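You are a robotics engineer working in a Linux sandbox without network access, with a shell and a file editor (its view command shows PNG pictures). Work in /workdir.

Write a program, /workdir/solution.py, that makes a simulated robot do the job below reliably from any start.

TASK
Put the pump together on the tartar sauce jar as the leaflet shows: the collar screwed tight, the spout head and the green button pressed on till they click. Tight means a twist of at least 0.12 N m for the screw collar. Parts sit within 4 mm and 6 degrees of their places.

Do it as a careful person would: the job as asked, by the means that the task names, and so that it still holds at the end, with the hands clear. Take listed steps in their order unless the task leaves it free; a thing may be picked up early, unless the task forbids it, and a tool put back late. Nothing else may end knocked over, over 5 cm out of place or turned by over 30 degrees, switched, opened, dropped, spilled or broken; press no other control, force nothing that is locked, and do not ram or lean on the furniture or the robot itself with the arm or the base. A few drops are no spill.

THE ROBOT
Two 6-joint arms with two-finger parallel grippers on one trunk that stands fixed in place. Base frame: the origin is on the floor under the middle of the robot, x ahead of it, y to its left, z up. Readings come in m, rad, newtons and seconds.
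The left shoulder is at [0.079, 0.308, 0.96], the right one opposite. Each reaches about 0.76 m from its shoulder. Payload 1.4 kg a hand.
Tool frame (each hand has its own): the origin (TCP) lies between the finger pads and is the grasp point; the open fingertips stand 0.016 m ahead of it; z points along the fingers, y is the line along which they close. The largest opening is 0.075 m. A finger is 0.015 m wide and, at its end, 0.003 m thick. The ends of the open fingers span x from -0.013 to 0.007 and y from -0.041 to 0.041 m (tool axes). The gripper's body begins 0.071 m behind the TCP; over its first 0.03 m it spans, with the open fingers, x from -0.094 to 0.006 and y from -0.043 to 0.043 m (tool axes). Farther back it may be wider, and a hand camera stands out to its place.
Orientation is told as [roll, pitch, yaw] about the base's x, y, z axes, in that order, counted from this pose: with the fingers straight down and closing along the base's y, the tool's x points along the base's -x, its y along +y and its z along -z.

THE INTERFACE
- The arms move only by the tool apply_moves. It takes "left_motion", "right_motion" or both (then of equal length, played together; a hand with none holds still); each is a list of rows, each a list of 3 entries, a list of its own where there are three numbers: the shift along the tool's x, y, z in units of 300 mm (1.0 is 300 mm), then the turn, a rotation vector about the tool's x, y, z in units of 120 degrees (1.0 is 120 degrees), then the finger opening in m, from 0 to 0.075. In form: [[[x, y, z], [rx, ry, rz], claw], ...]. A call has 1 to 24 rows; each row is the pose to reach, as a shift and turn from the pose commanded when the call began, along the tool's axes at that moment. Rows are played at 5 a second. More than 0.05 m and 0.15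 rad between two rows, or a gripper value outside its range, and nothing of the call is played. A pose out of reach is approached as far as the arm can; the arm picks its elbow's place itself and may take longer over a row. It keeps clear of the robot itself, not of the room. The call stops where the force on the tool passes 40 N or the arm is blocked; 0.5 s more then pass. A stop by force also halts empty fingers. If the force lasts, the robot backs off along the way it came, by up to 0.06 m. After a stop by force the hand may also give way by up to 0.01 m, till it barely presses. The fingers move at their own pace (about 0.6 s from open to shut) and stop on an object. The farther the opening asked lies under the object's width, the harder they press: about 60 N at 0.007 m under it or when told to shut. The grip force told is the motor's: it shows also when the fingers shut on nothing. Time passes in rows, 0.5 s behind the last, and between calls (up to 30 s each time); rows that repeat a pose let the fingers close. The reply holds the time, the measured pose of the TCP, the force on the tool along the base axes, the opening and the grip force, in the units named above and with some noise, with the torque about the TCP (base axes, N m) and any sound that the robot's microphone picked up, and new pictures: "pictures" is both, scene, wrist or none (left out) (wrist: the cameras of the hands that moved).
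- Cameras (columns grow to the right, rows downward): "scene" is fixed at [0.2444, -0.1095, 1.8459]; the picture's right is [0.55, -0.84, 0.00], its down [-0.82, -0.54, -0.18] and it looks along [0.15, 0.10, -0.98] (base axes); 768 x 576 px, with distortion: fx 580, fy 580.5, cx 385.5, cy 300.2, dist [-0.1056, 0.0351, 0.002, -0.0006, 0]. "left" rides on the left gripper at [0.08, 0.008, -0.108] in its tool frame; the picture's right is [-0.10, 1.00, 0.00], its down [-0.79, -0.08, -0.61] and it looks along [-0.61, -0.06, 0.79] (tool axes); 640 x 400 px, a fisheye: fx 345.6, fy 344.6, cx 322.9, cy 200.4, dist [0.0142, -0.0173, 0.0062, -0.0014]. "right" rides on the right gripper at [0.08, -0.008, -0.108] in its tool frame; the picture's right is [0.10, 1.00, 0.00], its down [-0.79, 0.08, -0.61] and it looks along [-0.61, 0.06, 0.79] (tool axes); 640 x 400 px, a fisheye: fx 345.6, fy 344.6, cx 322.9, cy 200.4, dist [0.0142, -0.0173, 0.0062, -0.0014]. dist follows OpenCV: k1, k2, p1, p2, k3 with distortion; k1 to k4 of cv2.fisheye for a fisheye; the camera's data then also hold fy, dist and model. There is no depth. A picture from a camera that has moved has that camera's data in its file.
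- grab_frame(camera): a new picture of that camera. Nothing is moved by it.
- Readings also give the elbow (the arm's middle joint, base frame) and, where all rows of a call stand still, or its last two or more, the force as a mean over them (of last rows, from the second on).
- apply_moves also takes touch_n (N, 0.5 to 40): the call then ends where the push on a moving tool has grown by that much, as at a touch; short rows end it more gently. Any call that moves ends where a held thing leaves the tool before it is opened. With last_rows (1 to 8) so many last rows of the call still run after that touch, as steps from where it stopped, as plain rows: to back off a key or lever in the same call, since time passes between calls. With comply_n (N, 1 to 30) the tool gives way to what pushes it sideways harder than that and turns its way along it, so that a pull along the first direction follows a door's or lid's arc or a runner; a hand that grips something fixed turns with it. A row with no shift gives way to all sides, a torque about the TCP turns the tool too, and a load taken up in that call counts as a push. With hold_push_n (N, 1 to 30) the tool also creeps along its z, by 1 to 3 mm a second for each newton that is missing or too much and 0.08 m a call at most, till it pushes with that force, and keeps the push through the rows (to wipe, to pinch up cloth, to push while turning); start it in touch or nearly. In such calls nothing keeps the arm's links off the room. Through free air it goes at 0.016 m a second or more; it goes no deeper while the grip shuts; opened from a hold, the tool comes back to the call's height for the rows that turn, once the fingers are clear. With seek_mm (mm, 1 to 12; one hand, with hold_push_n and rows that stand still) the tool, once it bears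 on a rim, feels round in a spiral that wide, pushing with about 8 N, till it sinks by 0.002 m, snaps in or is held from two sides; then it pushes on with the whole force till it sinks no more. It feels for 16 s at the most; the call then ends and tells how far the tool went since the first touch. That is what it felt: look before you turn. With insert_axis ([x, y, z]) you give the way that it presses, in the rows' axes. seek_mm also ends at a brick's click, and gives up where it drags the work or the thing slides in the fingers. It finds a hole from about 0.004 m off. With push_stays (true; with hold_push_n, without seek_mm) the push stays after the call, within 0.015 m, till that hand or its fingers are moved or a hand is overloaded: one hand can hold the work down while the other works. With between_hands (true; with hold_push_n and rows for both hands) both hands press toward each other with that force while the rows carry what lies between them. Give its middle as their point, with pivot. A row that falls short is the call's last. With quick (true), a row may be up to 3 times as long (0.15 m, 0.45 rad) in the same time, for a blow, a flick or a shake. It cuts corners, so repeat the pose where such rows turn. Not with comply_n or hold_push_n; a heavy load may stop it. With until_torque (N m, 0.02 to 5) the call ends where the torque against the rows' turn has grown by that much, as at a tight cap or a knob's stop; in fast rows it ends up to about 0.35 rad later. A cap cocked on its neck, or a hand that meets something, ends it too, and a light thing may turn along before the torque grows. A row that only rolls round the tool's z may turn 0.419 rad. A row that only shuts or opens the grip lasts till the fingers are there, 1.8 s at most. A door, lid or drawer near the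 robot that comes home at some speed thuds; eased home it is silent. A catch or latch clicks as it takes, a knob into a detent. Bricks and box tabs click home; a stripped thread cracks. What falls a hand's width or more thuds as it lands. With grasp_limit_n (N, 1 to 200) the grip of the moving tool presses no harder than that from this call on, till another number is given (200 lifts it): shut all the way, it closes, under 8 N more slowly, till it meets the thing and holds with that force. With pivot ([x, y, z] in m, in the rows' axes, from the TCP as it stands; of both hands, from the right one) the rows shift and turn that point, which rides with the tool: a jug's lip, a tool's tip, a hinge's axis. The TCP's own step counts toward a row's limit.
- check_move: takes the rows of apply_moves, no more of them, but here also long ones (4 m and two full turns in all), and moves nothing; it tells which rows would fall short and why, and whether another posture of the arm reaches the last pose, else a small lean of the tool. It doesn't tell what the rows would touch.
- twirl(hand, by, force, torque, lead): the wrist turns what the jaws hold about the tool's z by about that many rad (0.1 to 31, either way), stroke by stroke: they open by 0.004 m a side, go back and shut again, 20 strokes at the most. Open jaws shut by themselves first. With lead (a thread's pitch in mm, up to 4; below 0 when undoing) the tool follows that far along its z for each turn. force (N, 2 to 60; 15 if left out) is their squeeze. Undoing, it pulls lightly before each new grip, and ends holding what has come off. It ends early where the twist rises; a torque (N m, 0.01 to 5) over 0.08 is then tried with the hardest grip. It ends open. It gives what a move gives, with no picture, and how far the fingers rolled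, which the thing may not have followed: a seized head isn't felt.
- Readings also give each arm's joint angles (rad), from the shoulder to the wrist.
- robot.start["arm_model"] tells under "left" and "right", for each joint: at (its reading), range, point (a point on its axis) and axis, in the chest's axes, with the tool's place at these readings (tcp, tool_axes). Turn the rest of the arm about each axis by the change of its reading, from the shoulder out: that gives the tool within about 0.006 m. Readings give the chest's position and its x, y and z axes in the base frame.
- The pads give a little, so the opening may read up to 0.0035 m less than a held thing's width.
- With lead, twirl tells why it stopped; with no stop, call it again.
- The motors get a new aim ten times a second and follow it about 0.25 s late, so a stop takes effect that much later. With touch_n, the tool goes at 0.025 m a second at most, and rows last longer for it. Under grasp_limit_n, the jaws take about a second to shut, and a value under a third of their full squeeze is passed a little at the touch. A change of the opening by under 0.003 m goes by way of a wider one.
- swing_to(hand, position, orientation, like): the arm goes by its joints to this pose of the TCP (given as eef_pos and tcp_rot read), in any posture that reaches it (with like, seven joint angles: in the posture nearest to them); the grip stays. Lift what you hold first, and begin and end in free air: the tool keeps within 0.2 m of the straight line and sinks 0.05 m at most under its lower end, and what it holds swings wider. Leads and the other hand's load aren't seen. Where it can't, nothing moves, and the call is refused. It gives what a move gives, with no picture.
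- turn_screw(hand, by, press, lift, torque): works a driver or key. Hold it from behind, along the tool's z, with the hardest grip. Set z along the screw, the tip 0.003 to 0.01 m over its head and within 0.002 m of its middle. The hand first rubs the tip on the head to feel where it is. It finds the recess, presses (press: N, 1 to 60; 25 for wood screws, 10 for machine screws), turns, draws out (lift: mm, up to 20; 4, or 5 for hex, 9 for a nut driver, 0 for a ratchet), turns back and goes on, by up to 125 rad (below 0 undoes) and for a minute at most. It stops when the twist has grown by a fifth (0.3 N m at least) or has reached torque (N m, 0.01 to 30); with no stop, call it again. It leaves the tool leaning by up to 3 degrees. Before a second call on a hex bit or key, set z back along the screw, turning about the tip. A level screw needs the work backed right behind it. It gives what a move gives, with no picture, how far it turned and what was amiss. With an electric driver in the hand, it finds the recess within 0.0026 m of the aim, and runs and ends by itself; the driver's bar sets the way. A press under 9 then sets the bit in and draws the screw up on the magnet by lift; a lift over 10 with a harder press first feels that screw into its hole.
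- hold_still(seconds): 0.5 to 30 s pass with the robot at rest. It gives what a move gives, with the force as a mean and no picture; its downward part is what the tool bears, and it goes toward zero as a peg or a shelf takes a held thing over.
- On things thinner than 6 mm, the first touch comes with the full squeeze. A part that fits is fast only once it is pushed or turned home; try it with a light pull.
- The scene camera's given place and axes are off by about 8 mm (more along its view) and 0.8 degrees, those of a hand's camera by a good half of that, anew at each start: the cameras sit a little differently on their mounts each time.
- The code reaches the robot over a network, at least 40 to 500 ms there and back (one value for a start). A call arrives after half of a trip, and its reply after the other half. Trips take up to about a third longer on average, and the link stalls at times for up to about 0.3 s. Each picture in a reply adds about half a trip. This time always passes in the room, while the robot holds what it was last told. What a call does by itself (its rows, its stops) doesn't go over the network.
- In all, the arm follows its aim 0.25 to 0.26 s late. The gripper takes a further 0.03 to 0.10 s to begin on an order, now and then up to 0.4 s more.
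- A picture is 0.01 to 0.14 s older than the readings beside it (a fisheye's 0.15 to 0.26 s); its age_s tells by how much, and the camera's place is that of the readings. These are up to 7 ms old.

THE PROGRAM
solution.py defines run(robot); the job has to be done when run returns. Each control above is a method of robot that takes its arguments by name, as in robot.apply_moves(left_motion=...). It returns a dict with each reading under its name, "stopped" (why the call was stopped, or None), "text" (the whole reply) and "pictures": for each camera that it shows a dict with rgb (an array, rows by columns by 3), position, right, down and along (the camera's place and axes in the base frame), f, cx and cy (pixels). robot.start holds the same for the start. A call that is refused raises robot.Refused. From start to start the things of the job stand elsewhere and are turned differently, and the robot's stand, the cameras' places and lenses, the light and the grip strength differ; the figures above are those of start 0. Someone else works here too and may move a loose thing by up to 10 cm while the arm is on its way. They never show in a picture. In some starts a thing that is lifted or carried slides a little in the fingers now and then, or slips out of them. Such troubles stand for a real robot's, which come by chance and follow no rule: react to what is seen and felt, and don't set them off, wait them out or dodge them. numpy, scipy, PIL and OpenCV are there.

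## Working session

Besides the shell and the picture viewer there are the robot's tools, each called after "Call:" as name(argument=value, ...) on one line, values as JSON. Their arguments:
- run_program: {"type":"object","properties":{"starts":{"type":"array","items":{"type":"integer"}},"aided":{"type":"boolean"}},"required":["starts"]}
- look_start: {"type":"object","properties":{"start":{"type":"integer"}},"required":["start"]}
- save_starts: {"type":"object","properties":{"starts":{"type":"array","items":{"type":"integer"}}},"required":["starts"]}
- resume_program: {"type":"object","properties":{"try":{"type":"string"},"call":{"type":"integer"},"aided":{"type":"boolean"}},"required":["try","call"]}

Start 0 reads:
t: 0.0
left_eef_pos: [0.2911, 0.4135, 0.9714]
left_tcp_rot: [0.003, 0.019, 0.011]
left_force: [-0.7, 0.5, -0.8]
left_ft_torque: [0.01, 0.02, 0.01]
left_gripper_width: 0.075
left_gripper_force: 0.1
left_joint angles: [-0.387, 0.112, 0.0, 1.745, 1.3, 1.581, -0.377]
left_elbow: [0.1039, 0.3205, 1.222]
right_eef_pos: [0.2224, -0.5023, 1.0028]
right_tcp_rot: [-0.005, 0.004, -0.009]
right_force: [0.7, -0.3, -0.8]
right_ft_torque: [0.0, 0.03, -0.02]
right_gripper_width: 0.0749
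right_gripper_force: 0.0
right_joint angles: [-0.773, 0.066, 0.0, 1.667, 1.407, 1.576, -0.764]
right_elbow: [0.0869, -0.3279, 1.2228]
chest position: [-0.0001, -0.0001, 0.96]
chest axes: [[1.0, 0.0, 0.0], [0.0, 1.0, 0.0], [0.0, 0.0, 1.0]]
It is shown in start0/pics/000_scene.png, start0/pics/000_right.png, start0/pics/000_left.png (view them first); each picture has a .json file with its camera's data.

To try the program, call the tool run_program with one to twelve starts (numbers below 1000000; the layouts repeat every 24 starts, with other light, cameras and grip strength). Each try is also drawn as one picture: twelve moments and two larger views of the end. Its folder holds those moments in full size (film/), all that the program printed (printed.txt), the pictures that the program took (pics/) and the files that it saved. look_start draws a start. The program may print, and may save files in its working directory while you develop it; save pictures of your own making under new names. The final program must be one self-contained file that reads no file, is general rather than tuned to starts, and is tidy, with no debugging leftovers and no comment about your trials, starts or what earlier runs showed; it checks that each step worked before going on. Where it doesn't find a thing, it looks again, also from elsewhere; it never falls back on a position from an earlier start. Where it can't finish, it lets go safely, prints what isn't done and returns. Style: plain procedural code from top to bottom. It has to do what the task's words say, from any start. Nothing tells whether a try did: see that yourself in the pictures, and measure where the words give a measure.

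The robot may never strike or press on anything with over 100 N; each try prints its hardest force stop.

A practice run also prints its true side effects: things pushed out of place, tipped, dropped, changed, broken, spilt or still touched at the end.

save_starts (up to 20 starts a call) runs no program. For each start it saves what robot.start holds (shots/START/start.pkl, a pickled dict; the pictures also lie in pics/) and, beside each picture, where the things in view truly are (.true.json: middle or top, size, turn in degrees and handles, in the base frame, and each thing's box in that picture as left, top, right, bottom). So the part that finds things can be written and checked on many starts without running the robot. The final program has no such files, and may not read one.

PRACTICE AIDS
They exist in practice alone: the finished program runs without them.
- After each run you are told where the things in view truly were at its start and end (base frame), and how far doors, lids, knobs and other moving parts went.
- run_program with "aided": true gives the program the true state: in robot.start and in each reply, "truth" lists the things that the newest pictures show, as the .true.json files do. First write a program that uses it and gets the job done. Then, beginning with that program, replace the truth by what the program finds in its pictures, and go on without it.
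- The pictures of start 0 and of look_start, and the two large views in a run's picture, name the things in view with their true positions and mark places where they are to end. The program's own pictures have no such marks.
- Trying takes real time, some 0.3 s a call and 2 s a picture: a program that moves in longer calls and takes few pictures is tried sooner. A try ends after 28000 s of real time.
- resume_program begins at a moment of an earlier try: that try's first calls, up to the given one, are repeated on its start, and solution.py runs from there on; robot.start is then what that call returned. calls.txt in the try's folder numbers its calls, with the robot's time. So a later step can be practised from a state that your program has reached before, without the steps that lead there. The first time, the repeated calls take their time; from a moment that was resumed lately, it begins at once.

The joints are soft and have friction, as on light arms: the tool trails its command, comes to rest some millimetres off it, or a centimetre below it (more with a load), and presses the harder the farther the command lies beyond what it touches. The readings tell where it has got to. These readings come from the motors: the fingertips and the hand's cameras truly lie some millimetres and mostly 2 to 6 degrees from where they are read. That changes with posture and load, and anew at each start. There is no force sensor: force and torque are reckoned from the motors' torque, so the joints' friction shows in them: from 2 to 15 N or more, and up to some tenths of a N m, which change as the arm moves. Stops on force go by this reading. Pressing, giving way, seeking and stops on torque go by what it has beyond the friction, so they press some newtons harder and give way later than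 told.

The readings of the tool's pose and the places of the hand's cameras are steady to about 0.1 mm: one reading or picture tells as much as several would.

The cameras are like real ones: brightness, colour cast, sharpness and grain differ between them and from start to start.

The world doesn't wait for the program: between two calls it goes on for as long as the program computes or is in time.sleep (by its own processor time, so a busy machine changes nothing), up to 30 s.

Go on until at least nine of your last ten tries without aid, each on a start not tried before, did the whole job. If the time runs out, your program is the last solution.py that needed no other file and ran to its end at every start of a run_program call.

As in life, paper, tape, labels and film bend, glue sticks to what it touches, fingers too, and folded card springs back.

```bash
cd /workdir; ls -laR . | head -50; cat start0/pics/*.json; nproc; free -g; python3 -V
```

```text
.:
total 16
drwxr-xr-x  4 agent agent 4096 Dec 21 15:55 .
drwxr-xr-x 22 root  root  4096 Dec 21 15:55 ..
drwxr-xr-x  2 agent agent 4096 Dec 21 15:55 pics
drwxr-xr-x  3 agent agent 4096 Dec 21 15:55 start0

./pics:
total 8
drwxr-xr-x 2 agent agent 4096 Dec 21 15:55 .
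drwxr-xr-x 4 agent agent 4096 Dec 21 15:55 ..

./start0:
total 12
drwxr-xr-x 3 agent agent 4096 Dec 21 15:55 .
drwxr-xr-x 4 agent agent 4096 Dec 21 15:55 ..
drwxr-xr-x 2 agent agent 4096 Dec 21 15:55 pics

./start0/pics:
total 1268
drwxr-xr-x 2 agent agent   4096 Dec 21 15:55 .
drwxr-xr-x 3 agent agent   4096 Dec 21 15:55 ..
-rw-r--r-- 1 agent agent    274 Jan  1  1970 000_left.json
-rw-r--r-- 1 agent agent 340087 Jan  1  1970 000_left.png
-rw-r--r-- 1 agent agent    274 Jan  1  1970 000_right.json
-rw-r--r-- 1 agent agent 309002 Jan  1  1970 000_right.png
-rw-r--r-- 1 agent agent    276 Jan  1  1970 000_scene.json
-rw-r--r-- 1 agent agent 619402 Jan  1  1970 000_scene.png
{"position": [0.214, 0.4198, 1.0812], "right": [0.0865, 0.9963, 0.0024], "down": [0.7983, -0.0708, 0.598], "along": [0.5959, -0.0499, -0.8015], "f": 345.6, "cx": 322.9, "cy": 200.4, "fy": 344.6, "dist": [0.0142, -0.0173, 0.0062, -0.0014], "model": "fisheye", "age_s": 0.259}{"position": [0.1417, -0.509, 1.111], "right": [-0.0893, 0.996, -0.0051], "down": [0.7888, 0.0738, 0.6103], "along": [0.6082, 0.0504, -0.7922], "f": 345.6, "cx": 322.9, "cy": 200.4, "fy": 344.6, "dist": [0.0142, -0.0173, 0.0062, -0.0014], "model": "fisheye", "age_s": 0.252}{"position": [0.2444, -0.1095, 1.8459], "right": [0.5467, -0.8373, 0.0], "down": [-0.8238, -0.5378, -0.1793], "along": [0.1501, 0.098, -0.9838], "f": 580.0, "cx": 385.5, "cy": 300.2, "fy": 580.5, "dist": [-0.1056, 0.0351, 0.002, -0.0006, 0], "model": "radial", "age_s": 0.054}2
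               total        used        free      shared  buff/cache   available
Mem:               3           0           3           0           0           3
Swap:              0           0           0
Python 3.13.15
```

View /workdir/start0/pics/000_scene.png

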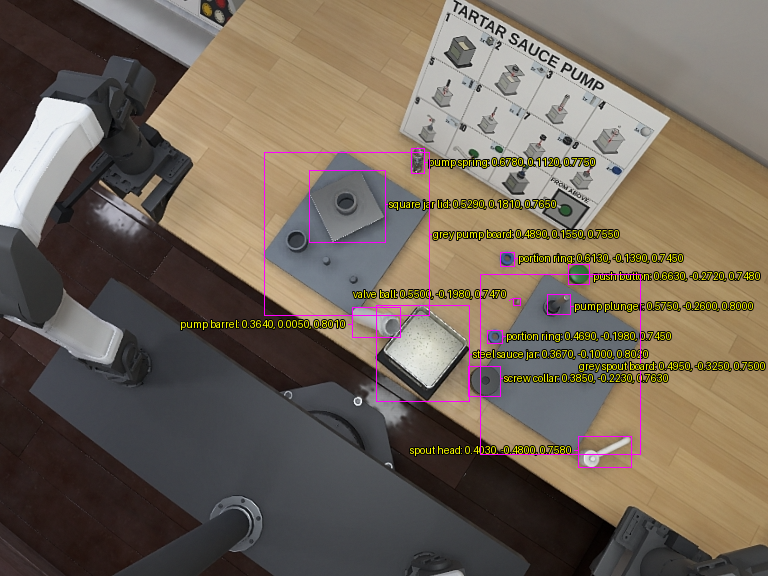

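View /workdir/start0/pics/000_right.png

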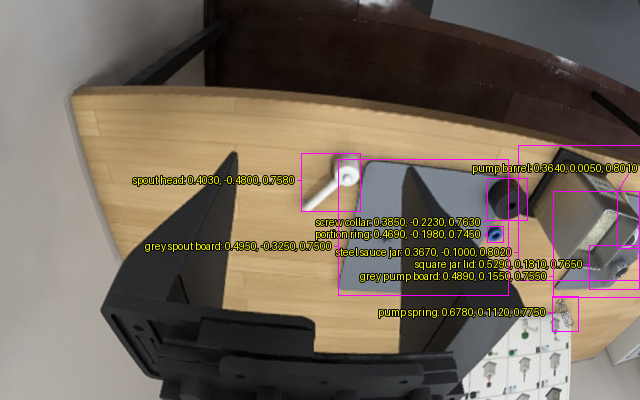

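View /workdir/start0/pics/000_left.png

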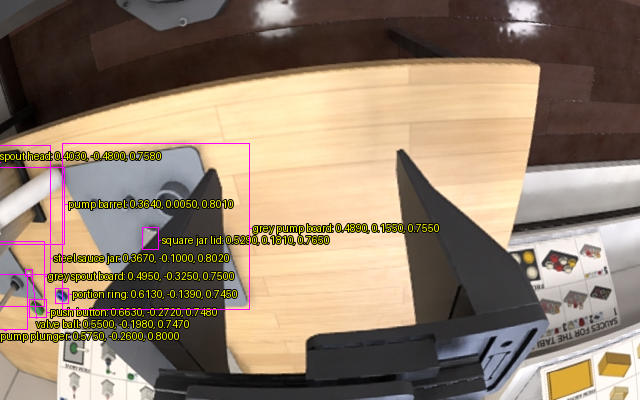

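Call:
save_starts(starts=[0,1,2,3,4,5,6,7,8,9,10,11,12,13,14,15,16,17,18,19])

```text
shots/0: start.pkl, pics/000_scene.true.json, pics/000_right.true.json, pics/000_left.true.json
shots/1: start.pkl, pics/000_scene.true.json, pics/000_right.true.json, pics/000_left.true.json
shots/2: start.pkl, pics/000_scene.true.json, pics/000_right.true.json, pics/000_left.true.json
shots/3: start.pkl, pics/000_scene.true.json, pics/000_right.true.json, pics/000_left.true.json
shots/4: start.pkl, pics/000_scene.true.json, pics/000_right.true.json, pics/000_left.true.json
shots/5: start.pkl, pics/000_scene.true.json, pics/000_right.true.json, pics/000_left.true.json
shots/6: start.pkl, pics/000_scene.true.json, pics/000_right.true.json, pics/000_left.true.json
shots/7: start.pkl, pics/000_scene.true.json, pics/000_right.true.json, pics/000_left.true.json
shots/8: start.pkl, pics/000_scene.true.json, pics/000_right.true.json, pics/000_left.true.json
shots/9: start.pkl, pics/000_scene.true.json, pics/000_right.true.json, pics/000_left.true.json
shots/10: start.pkl, pics/000_scene.true.json, pics/000_right.true.json, pics/000_left.true.json
shots/11: start.pkl, pics/000_scene.true.json, pics/000_right.true.json, pics/000_left.true.json
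shots/12: start.pkl, pics/000_scene.true.json, pics/000_right.true.json, pics/000_left.true.json
shots/13: start.pkl, pics/000_scene.true.json, pics/000_right.true.json, pics/000_left.true.json
shots/14: start.pkl, pics/000_scene.true.json, pics/000_right.true.json, pics/000_left.true.json
shots/15: start.pkl, pics/000_scene.true.json, pics/000_right.true.json, pics/000_left.true.json
shots/16: start.pkl, pics/000_scene.true.json, pics/000_right.true.json, pics/000_left.true.json
shots/17: start.pkl, pics/000_scene.true.json, pics/000_right.true.json, pics/000_left.true.json
shots/18: start.pkl, pics/000_scene.true.json, pics/000_right.true.json, pics/000_left.true.json
shots/19: start.pkl, pics/000_scene.true.json, pics/000_right.true.json, pics/000_left.true.json
```

```bash
cd /workdir; ls -R shots | head -30; cat shots/0/pics/*scene.true.json; pip list 2>/dev/null
```

```text
shots:
0
1
10
11
12
13
14
15
16
17
18
19
2
3
4
5
6
7
8
9

shots/0:
pics
start.pkl

shots/0/pics:
000_left.json
000_left.png
000_left.true.json
{"time_s": 0.0, "things": [{"name": "steel sauce jar", "centre": [0.367, -0.1, 0.802], "size": [0.128, 0.128, 0.125], "yaw": -96.0, "tilt": 0, "foot_top_z": [0.74, 0.865], "box": [376, 305, 469, 401]}, {"name": "square jar lid", "centre": [0.529, 0.181, 0.765], "size": [0.111, 0.111, 0.035], "yaw": 60.0, "tilt": 0, "foot_top_z": [0.748, 0.783], "box": [309, 170, 385, 242]}, {"name": "pump barrel", "centre": [0.364, 0.005, 0.801], "size": [0.042, 0.042, 0.134], "yaw": 110.0, "tilt": 36, "foot_top_z": [0.732, 0.871], "box": [352, 307, 400, 337]}, {"name": "valve ball", "centre": [0.55, -0.198, 0.747], "size": [0.014, 0.014, 0.014], "yaw": 39.0, "tilt": 0, "foot_top_z": [0.74, 0.754], "box": [513, 298, 520, 305]}, {"name": "pump spring", "centre": [0.678,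 0.112, 0.775], "size": [0.023, 0.022, 0.07], "yaw": 150.0, "tilt": 0, "foot_top_z": [0.74, 0.81], "box": [411, 148, 424, 173]}, {"name": "pump plunger", "centre": [0.575, -0.26, 0.8], "size": [0.023, 0.023, 0.105], "yaw": -90.0, "tilt": 0, "foot_top_z": [0.748, 0.853], "box": [547, 294, 570, 314]}, {"name": "portion ring", "centre": [0.469, -0.198, 0.745], "size": [0.026, 0.025, 0.011], "yaw": -139.0, "tilt": 0, "foot_top_z": [0.74, 0.751], "box": [487, 330, 502, 343]}, {"name": "portion ring", "centre": [0.613, -0.139, 0.745], "size": [0.026, 0.025, 0.011], "yaw": 155.0, "tilt": 0, "foot_top_z": [0.74, 0.751], "box": [500, 252, 514, 266]}, {"name": "screw collar", "centre": [0.385, -0.223, 0.763], "size": [0.054, 0.054, 0.031], "yaw": -166.0, "tilt": 0, "foot_top_z": [0.748, 0.779], "box": [468, 366, 500, 396]}, {"name": "spout head", "centre": [0.403, -0.48, 0.758], "size": [0.106, 0.03, 0.039], "yaw": 146.0, "tilt": 3, "foot_top_z": [0.736, 0.781], "box": [578, 436, 631, 467]}, {"name": "push button", "centre": [0.663, -0.272, 0.748], "size": [0.038, 0.038, 0.016], "yaw": 142.0, "tilt": 0, "foot_top_z": [0.74, 0.756], "box": [568, 264, 589, 284]}, {"name": "grey pump board", "centre": [0.489, 0.155, 0.755], "size": [0.22, 0.27, 0.03], "yaw": -91.0, "tilt": 0, "foot_top_z": [0.74, 0.77], "box": [264, 152, 429, 315]}, {"name": "grey spout board", "centre": [0.495, -0.325, 0.75], "size": [0.22, 0.27, 0.02], "yaw": -90.0, "tilt": 0, "foot_top_z": [0.74, 0.76], "box": [480, 274, 640, 454]}]}
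```

```bash
cd /workdir; python3 -c "
import pickle
s=pickle.load(open('shots/0/start.pkl','rb'))
for k,v in s.items():
    if k=='pictures':
        for c,p in v.items(): print(c,{a:(b if a!='rgb' else b.shape) for a,b in p.items()})
    else: print(k,v)
import cv2,scipy,numpy,PIL
print(cv2.__version__,scipy.__version__,numpy.__version__,PIL.__version__)
"
python3 -c "
import cv2
im=cv2.imread('/workdir/shots/0/pics/000_scene.png')
c=im[0:240,390:680]
cv2.imwrite('/workdir/pics/leaf0.png',cv2.resize(c,None,fx=4,fy=4,interpolation=cv2.INTER_CUBIC))
c=im[120:480,250:660]
cv2.imwrite('/workdir/pics/tab0.png',cv2.resize(c,None,fx=3,fy=3,interpolation=cv2.INTER_CUBIC))
"; python3 -c "import matplotlib; print('mpl')"; python3 -c "import torch"; python3 -c "import sklearn"; python3 -c "import numba"; which gcc g++ cc
```

```text
stopped None
text t: 0.0
left_eef_pos: [0.2911, 0.4135, 0.9714]
left_tcp_rot: [0.003, 0.019, 0.011]
left_force: [-0.7, 0.5, -0.8]
left_ft_torque: [0.01, 0.02, 0.01]
left_gripper_width: 0.075
left_gripper_force: 0.1
left_joint angles: [-0.387, 0.112, 0.0, 1.745, 1.3, 1.581, -0.377]
left_elbow: [0.1039, 0.3205, 1.222]
right_eef_pos: [0.2224, -0.5023, 1.0028]
right_tcp_rot: [-0.005, 0.004, -0.009]
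right_force: [0.7, -0.3, -0.8]
right_ft_torque: [0.0, 0.03, -0.02]
right_gripper_width: 0.0749
right_gripper_force: 0.0
right_joint angles: [-0.773, 0.066, 0.0, 1.667, 1.407, 1.576, -0.764]
right_elbow: [0.0869, -0.3279, 1.2228]
chest position: [-0.0001, -0.0001, 0.96]
chest axes: [[1.0, 0.0, 0.0], [0.0, 1.0, 0.0], [0.0, 0.0, 1.0]]
t 0.0
left_eef_pos [0.2911, 0.4135, 0.9714]
left_tcp_rot [0.003, 0.019, 0.011]
left_force [-0.7, 0.5, -0.8]
left_ft_torque [0.01, 0.02, 0.01]
left_gripper_width 0.075
left_gripper_force 0.1
left_joint angles [-0.387, 0.112, 0.0, 1.745, 1.3, 1.581, -0.377]
left_elbow [0.1039, 0.3205, 1.222]
right_eef_pos [0.2224, -0.5023, 1.0028]
right_tcp_rot [-0.005, 0.004, -0.009]
right_force [0.7, -0.3, -0.8]
right_ft_torque [0.0, 0.03, -0.02]
right_gripper_width 0.0749
right_gripper_force 0.0
right_joint angles [-0.773, 0.066, 0.0, 1.667, 1.407, 1.576, -0.764]
right_elbow [0.0869, -0.3279, 1.2228]
chest position [-0.0001, -0.0001, 0.96]
chest axes [[1.0, 0.0, 0.0], [0.0, 1.0, 0.0], [0.0, 0.0, 1.0]]
scene {'position': array([ 0.2444, -0.1095,  1.8459]), 'right': array([ 0.5467, -0.8373,  0.    ]), 'down': array([-0.8238, -0.5378, -0.1793]), 'along': array([ 0.1501,  0.098 , -0.9838]), 'f': 580.0, 'cx': 385.5, 'cy': 300.2, 'fy': 580.5, 'dist': array([-0.1056,  0.0351,  0.002 , -0.0006,  0.    ]), 'model': 'radial', 'age_s': 0.054, 'rgb': (576, 768, 3)}
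right {'position': array([ 0.1417, -0.509 ,  1.111 ]), 'right': array([-0.0893,  0.996 , -0.0051]), 'down': array([0.7888, 0.0738, 0.6103]), 'along': array([ 0.6082,  0.0504, -0.7922]), 'f': 345.6, 'cx': 322.9, 'cy': 200.4, 'fy': 344.6, 'dist': array([ 0.0142, -0.0173,  0.0062, -0.0014]), 'model': 'fisheye', 'age_s': 0.252, 'rgb': (400, 640, 3)}
left {'position': array([0.214 , 0.4198, 1.0812]), 'right': array([0.0865, 0.9963, 0.0024]), 'down': array([ 0.7983, -0.0708,  0.598 ]), 'along': array([ 0.5959, -0.0499, -0.8015]), 'f': 345.6, 'cx': 322.9, 'cy': 200.4, 'fy': 344.6, 'dist': array([ 0.0142, -0.0173,  0.0062, -0.0014]), 'model': 'fisheye', 'age_s': 0.259, 'rgb': (400, 640, 3)}
arm_model {'left': {'at': [-0.38694, 0.11222, 0.0, 1.74463, 1.30062, 1.58127, -0.37664], 'range': [[-2.58309, 3.01942], [-1.53589, 2.05949], [0.0, 0.0], [0.03491, 3.05433], [-1.53589, 1.53589], [0.03491, 3.10669], [-2.05949, 2.05949]], 'point': [[0.06, 0.3, -0.0409], [0.0785, 0.3075, 0.0], [0.0785, 0.3075, 0.0], [0.1059, 0.3187, 0.2623], [0.3392, 0.4137, 0.2508], [0.3747, 0.4282, 0.1762], [0.3375, 0.4135, 0.1415]], 'axis': [[0.0, 0.0, -1.0], [-0.3773, 0.9261, 0.0], [0.0, 0.0, 0.0], [-0.3773, 0.9261, 0.0], [-0.3773, 0.9261, 0.0], [0.926, 0.3773, -0.0157], [0.0185, -0.0038, 0.9998]], 'slides': [False, False, False, False, False, False, False], 'tcp': [0.2911, 0.4135, 0.0114], 'tool_axes': [[-0.9998, -0.0101, 0.0185], [-0.0101, 0.9999, 0.004], [-0.0185, 0.0038, -0.9998]]}, 'right': {'at': [-0.77318, 0.0665, 0.0, 1.66696, 1.40656, 1.57638, -0.76393], 'range': [[-2.58309, 3.01942], [-1.53589, 2.05949], [0.0, 0.0], [0.03491, 3.05433], [-1.53589, 1.53589], [0.03491, 3.10669], [-2.05949, 2.05949]], 'point': [[0.06, -0.3, -0.0409], [0.0743, -0.314, 0.0], [0.0743, -0.314, 0.0], [0.0869, -0.3262, 0.2634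], [0.2669, -0.5019, 0.2829], [0.2952, -0.5295, 0.209], [0.2668, -0.5021, 0.1736]], 'axis': [[0.0, 0.0, 1.0], [0.6985, 0.7156, 0.0], [0.0, 0.0, 0.0], [0.6985, 0.7156, 0.0], [0.6985, 0.7156, 0.0], [-0.7156, 0.6985, -0.0014], [-0.0029, -0.0049, -1.0]], 'slides': [False, False, False, False, False, False, False], 'tcp': [0.2224, -0.5024, 0.0428], 'tool_axes': [[-1.0, 0.0093, 0.0028], [0.0093, 0.9999, -0.005], [-0.0029, -0.0049, -1.0]]}}
4.12.0 1.16.1 2.3.5 12.3.0Traceback (most recent call last):
  File "<string>", line 1, in <module>
    import matplotlib; print('mpl')
    ^^^^^^^^^^^^^^^^^
ModuleNotFoundError: No module named 'matplotlib'
Traceback (most recent call last):
  File "<string>", line 1, in <module>
    import torch
ModuleNotFoundError: No module named 'torch'
Traceback (most recent call last):
  File "<string>", line 1, in <module>
    import sklearn
ModuleNotFoundError: No module named 'sklearn'
Traceback (most recent call last):
  File "<string>", line 1, in <module>
    import numba
ModuleNotFoundError: No module named 'numba'
which: no gcc in (/usr/local/sbin:/usr/local/bin:/usr/sbin:/usr/bin:/sbin:/bin)
which: no g++ in (/usr/local/sbin:/usr/local/bin:/usr/sbin:/usr/bin:/sbin:/bin)
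which: no cc in (/usr/local/sbin:/usr/local/bin:/usr/sbin:/usr/bin:/sbin:/bin)
```

View /workdir/pics/leaf0.png

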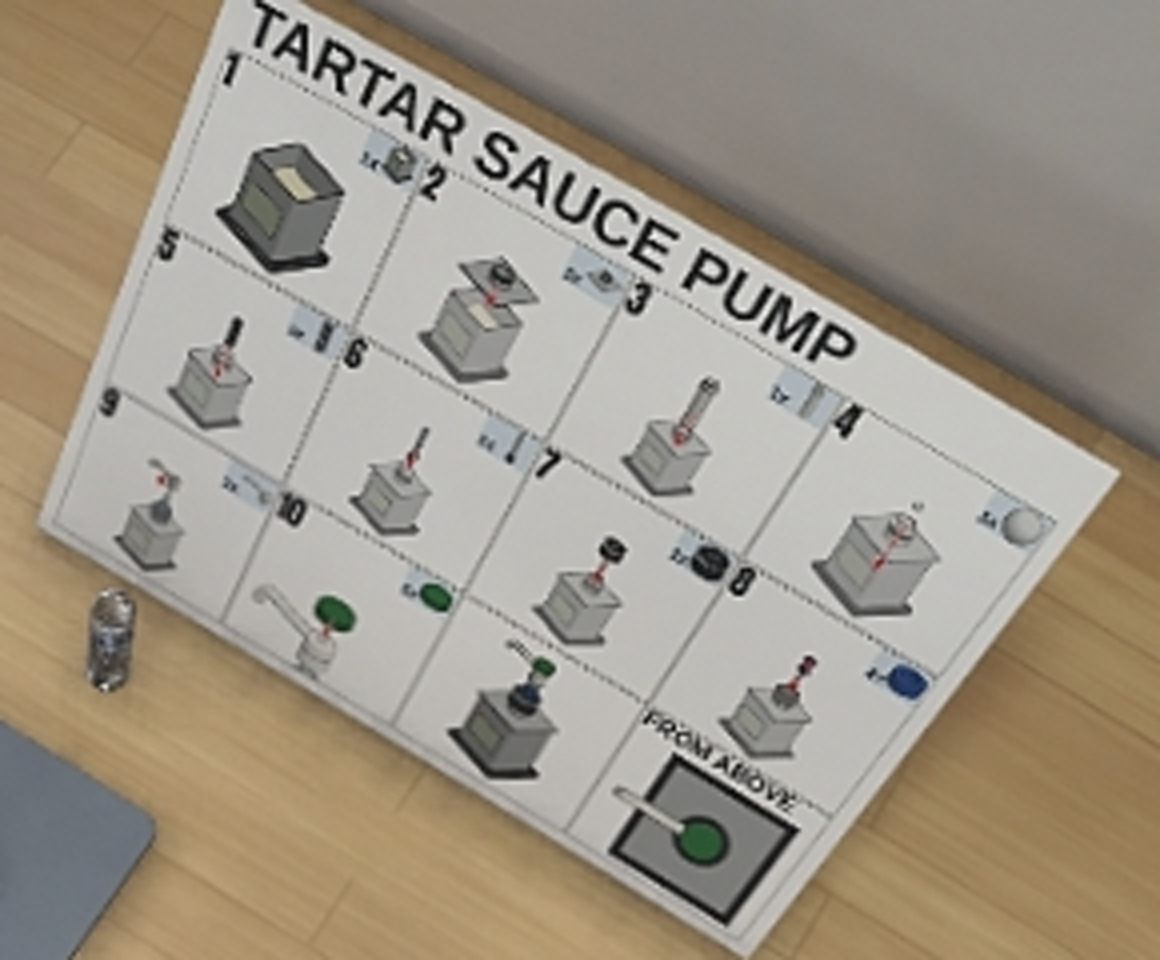

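View /workdir/pics/tab0.png

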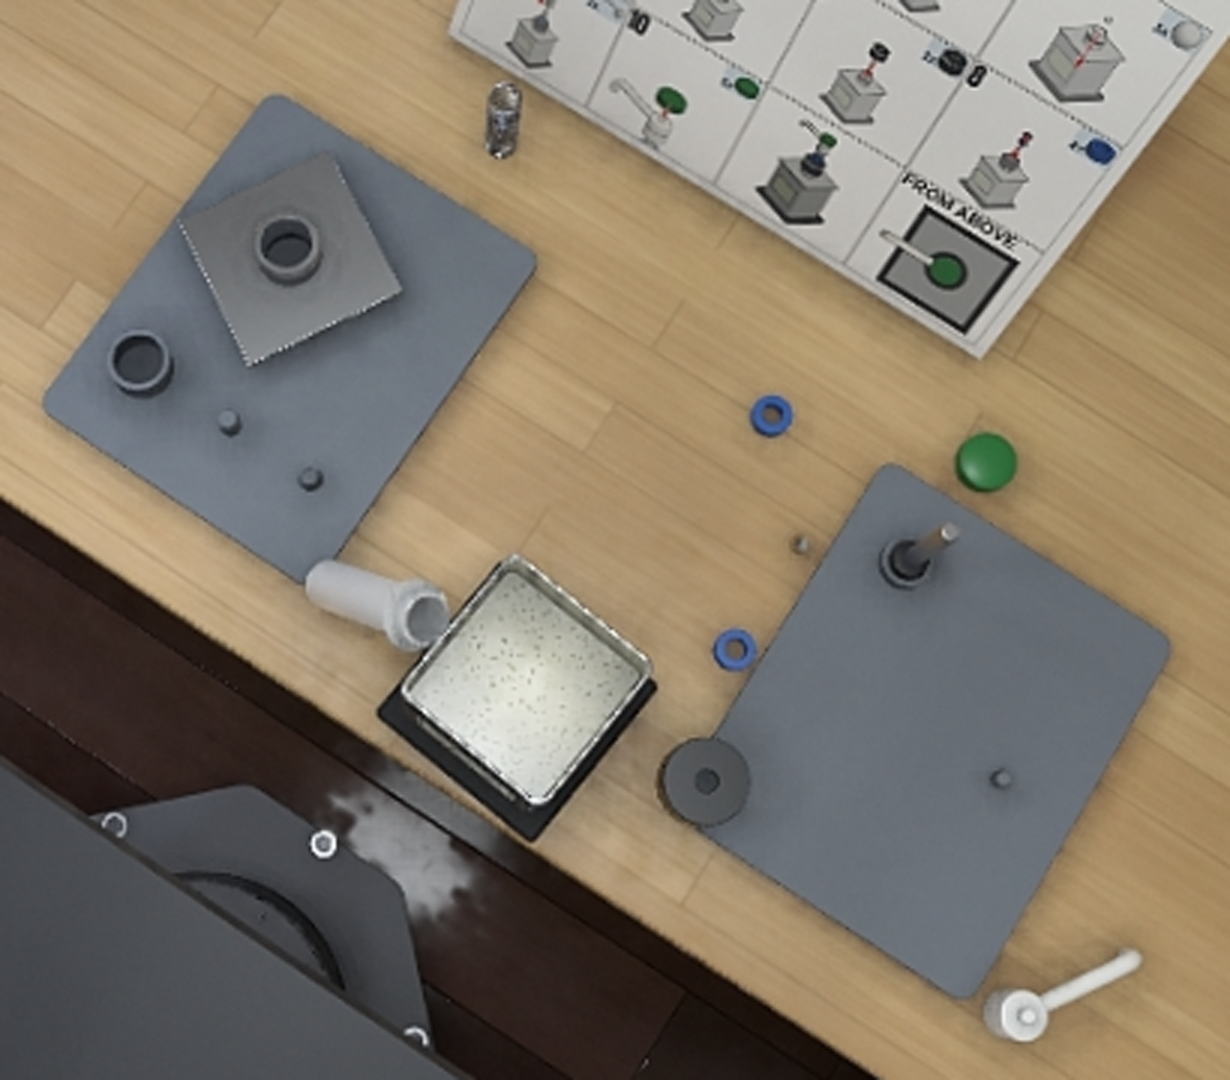

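Call:
save_starts(starts=[20,21,22,23,24,25,26,27,28,29,30,31,32,33,34,35,36,37,38,39])

```text
shots/20: start.pkl, pics/000_scene.true.json, pics/000_right.true.json, pics/000_left.true.json
shots/21: start.pkl, pics/000_scene.true.json, pics/000_right.true.json, pics/000_left.true.json
shots/22: start.pkl, pics/000_scene.true.json, pics/000_right.true.json, pics/000_left.true.json
shots/23: start.pkl, pics/000_scene.true.json, pics/000_right.true.json, pics/000_left.true.json
shots/24: start.pkl, pics/000_scene.true.json, pics/000_right.true.json, pics/000_left.true.json
shots/25: start.pkl, pics/000_scene.true.json, pics/000_right.true.json, pics/000_left.true.json
shots/26: start.pkl, pics/000_scene.true.json, pics/000_right.true.json, pics/000_left.true.json
shots/27: start.pkl, pics/000_scene.true.json, pics/000_right.true.json, pics/000_left.true.json
shots/28: start.pkl, pics/000_scene.true.json, pics/000_right.true.json, pics/000_left.true.json
shots/29: start.pkl, pics/000_scene.true.json, pics/000_right.true.json, pics/000_left.true.json
shots/30: start.pkl, pics/000_scene.true.json, pics/000_right.true.json, pics/000_left.true.json
shots/31: start.pkl, pics/000_scene.true.json, pics/000_right.true.json, pics/000_left.true.json
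shots/32: start.pkl, pics/000_scene.true.json, pics/000_right.true.json, pics/000_left.true.json
shots/33: start.pkl, pics/000_scene.true.json, pics/000_right.true.json, pics/000_left.true.json
shots/34: start.pkl, pics/000_scene.true.json, pics/000_right.true.json, pics/000_left.true.json
shots/35: start.pkl, pics/000_scene.true.json, pics/000_right.true.json, pics/000_left.true.json
shots/36: start.pkl, pics/000_scene.true.json, pics/000_right.true.json, pics/000_left.true.json
shots/37: start.pkl, pics/000_scene.true.json, pics/000_right.true.json, pics/000_left.true.json
shots/38: start.pkl, pics/000_scene.true.json, pics/000_right.true.json, pics/000_left.true.json
shots/39: start.pkl, pics/000_scene.true.json, pics/000_right.true.json, pics/000_left.true.json
```

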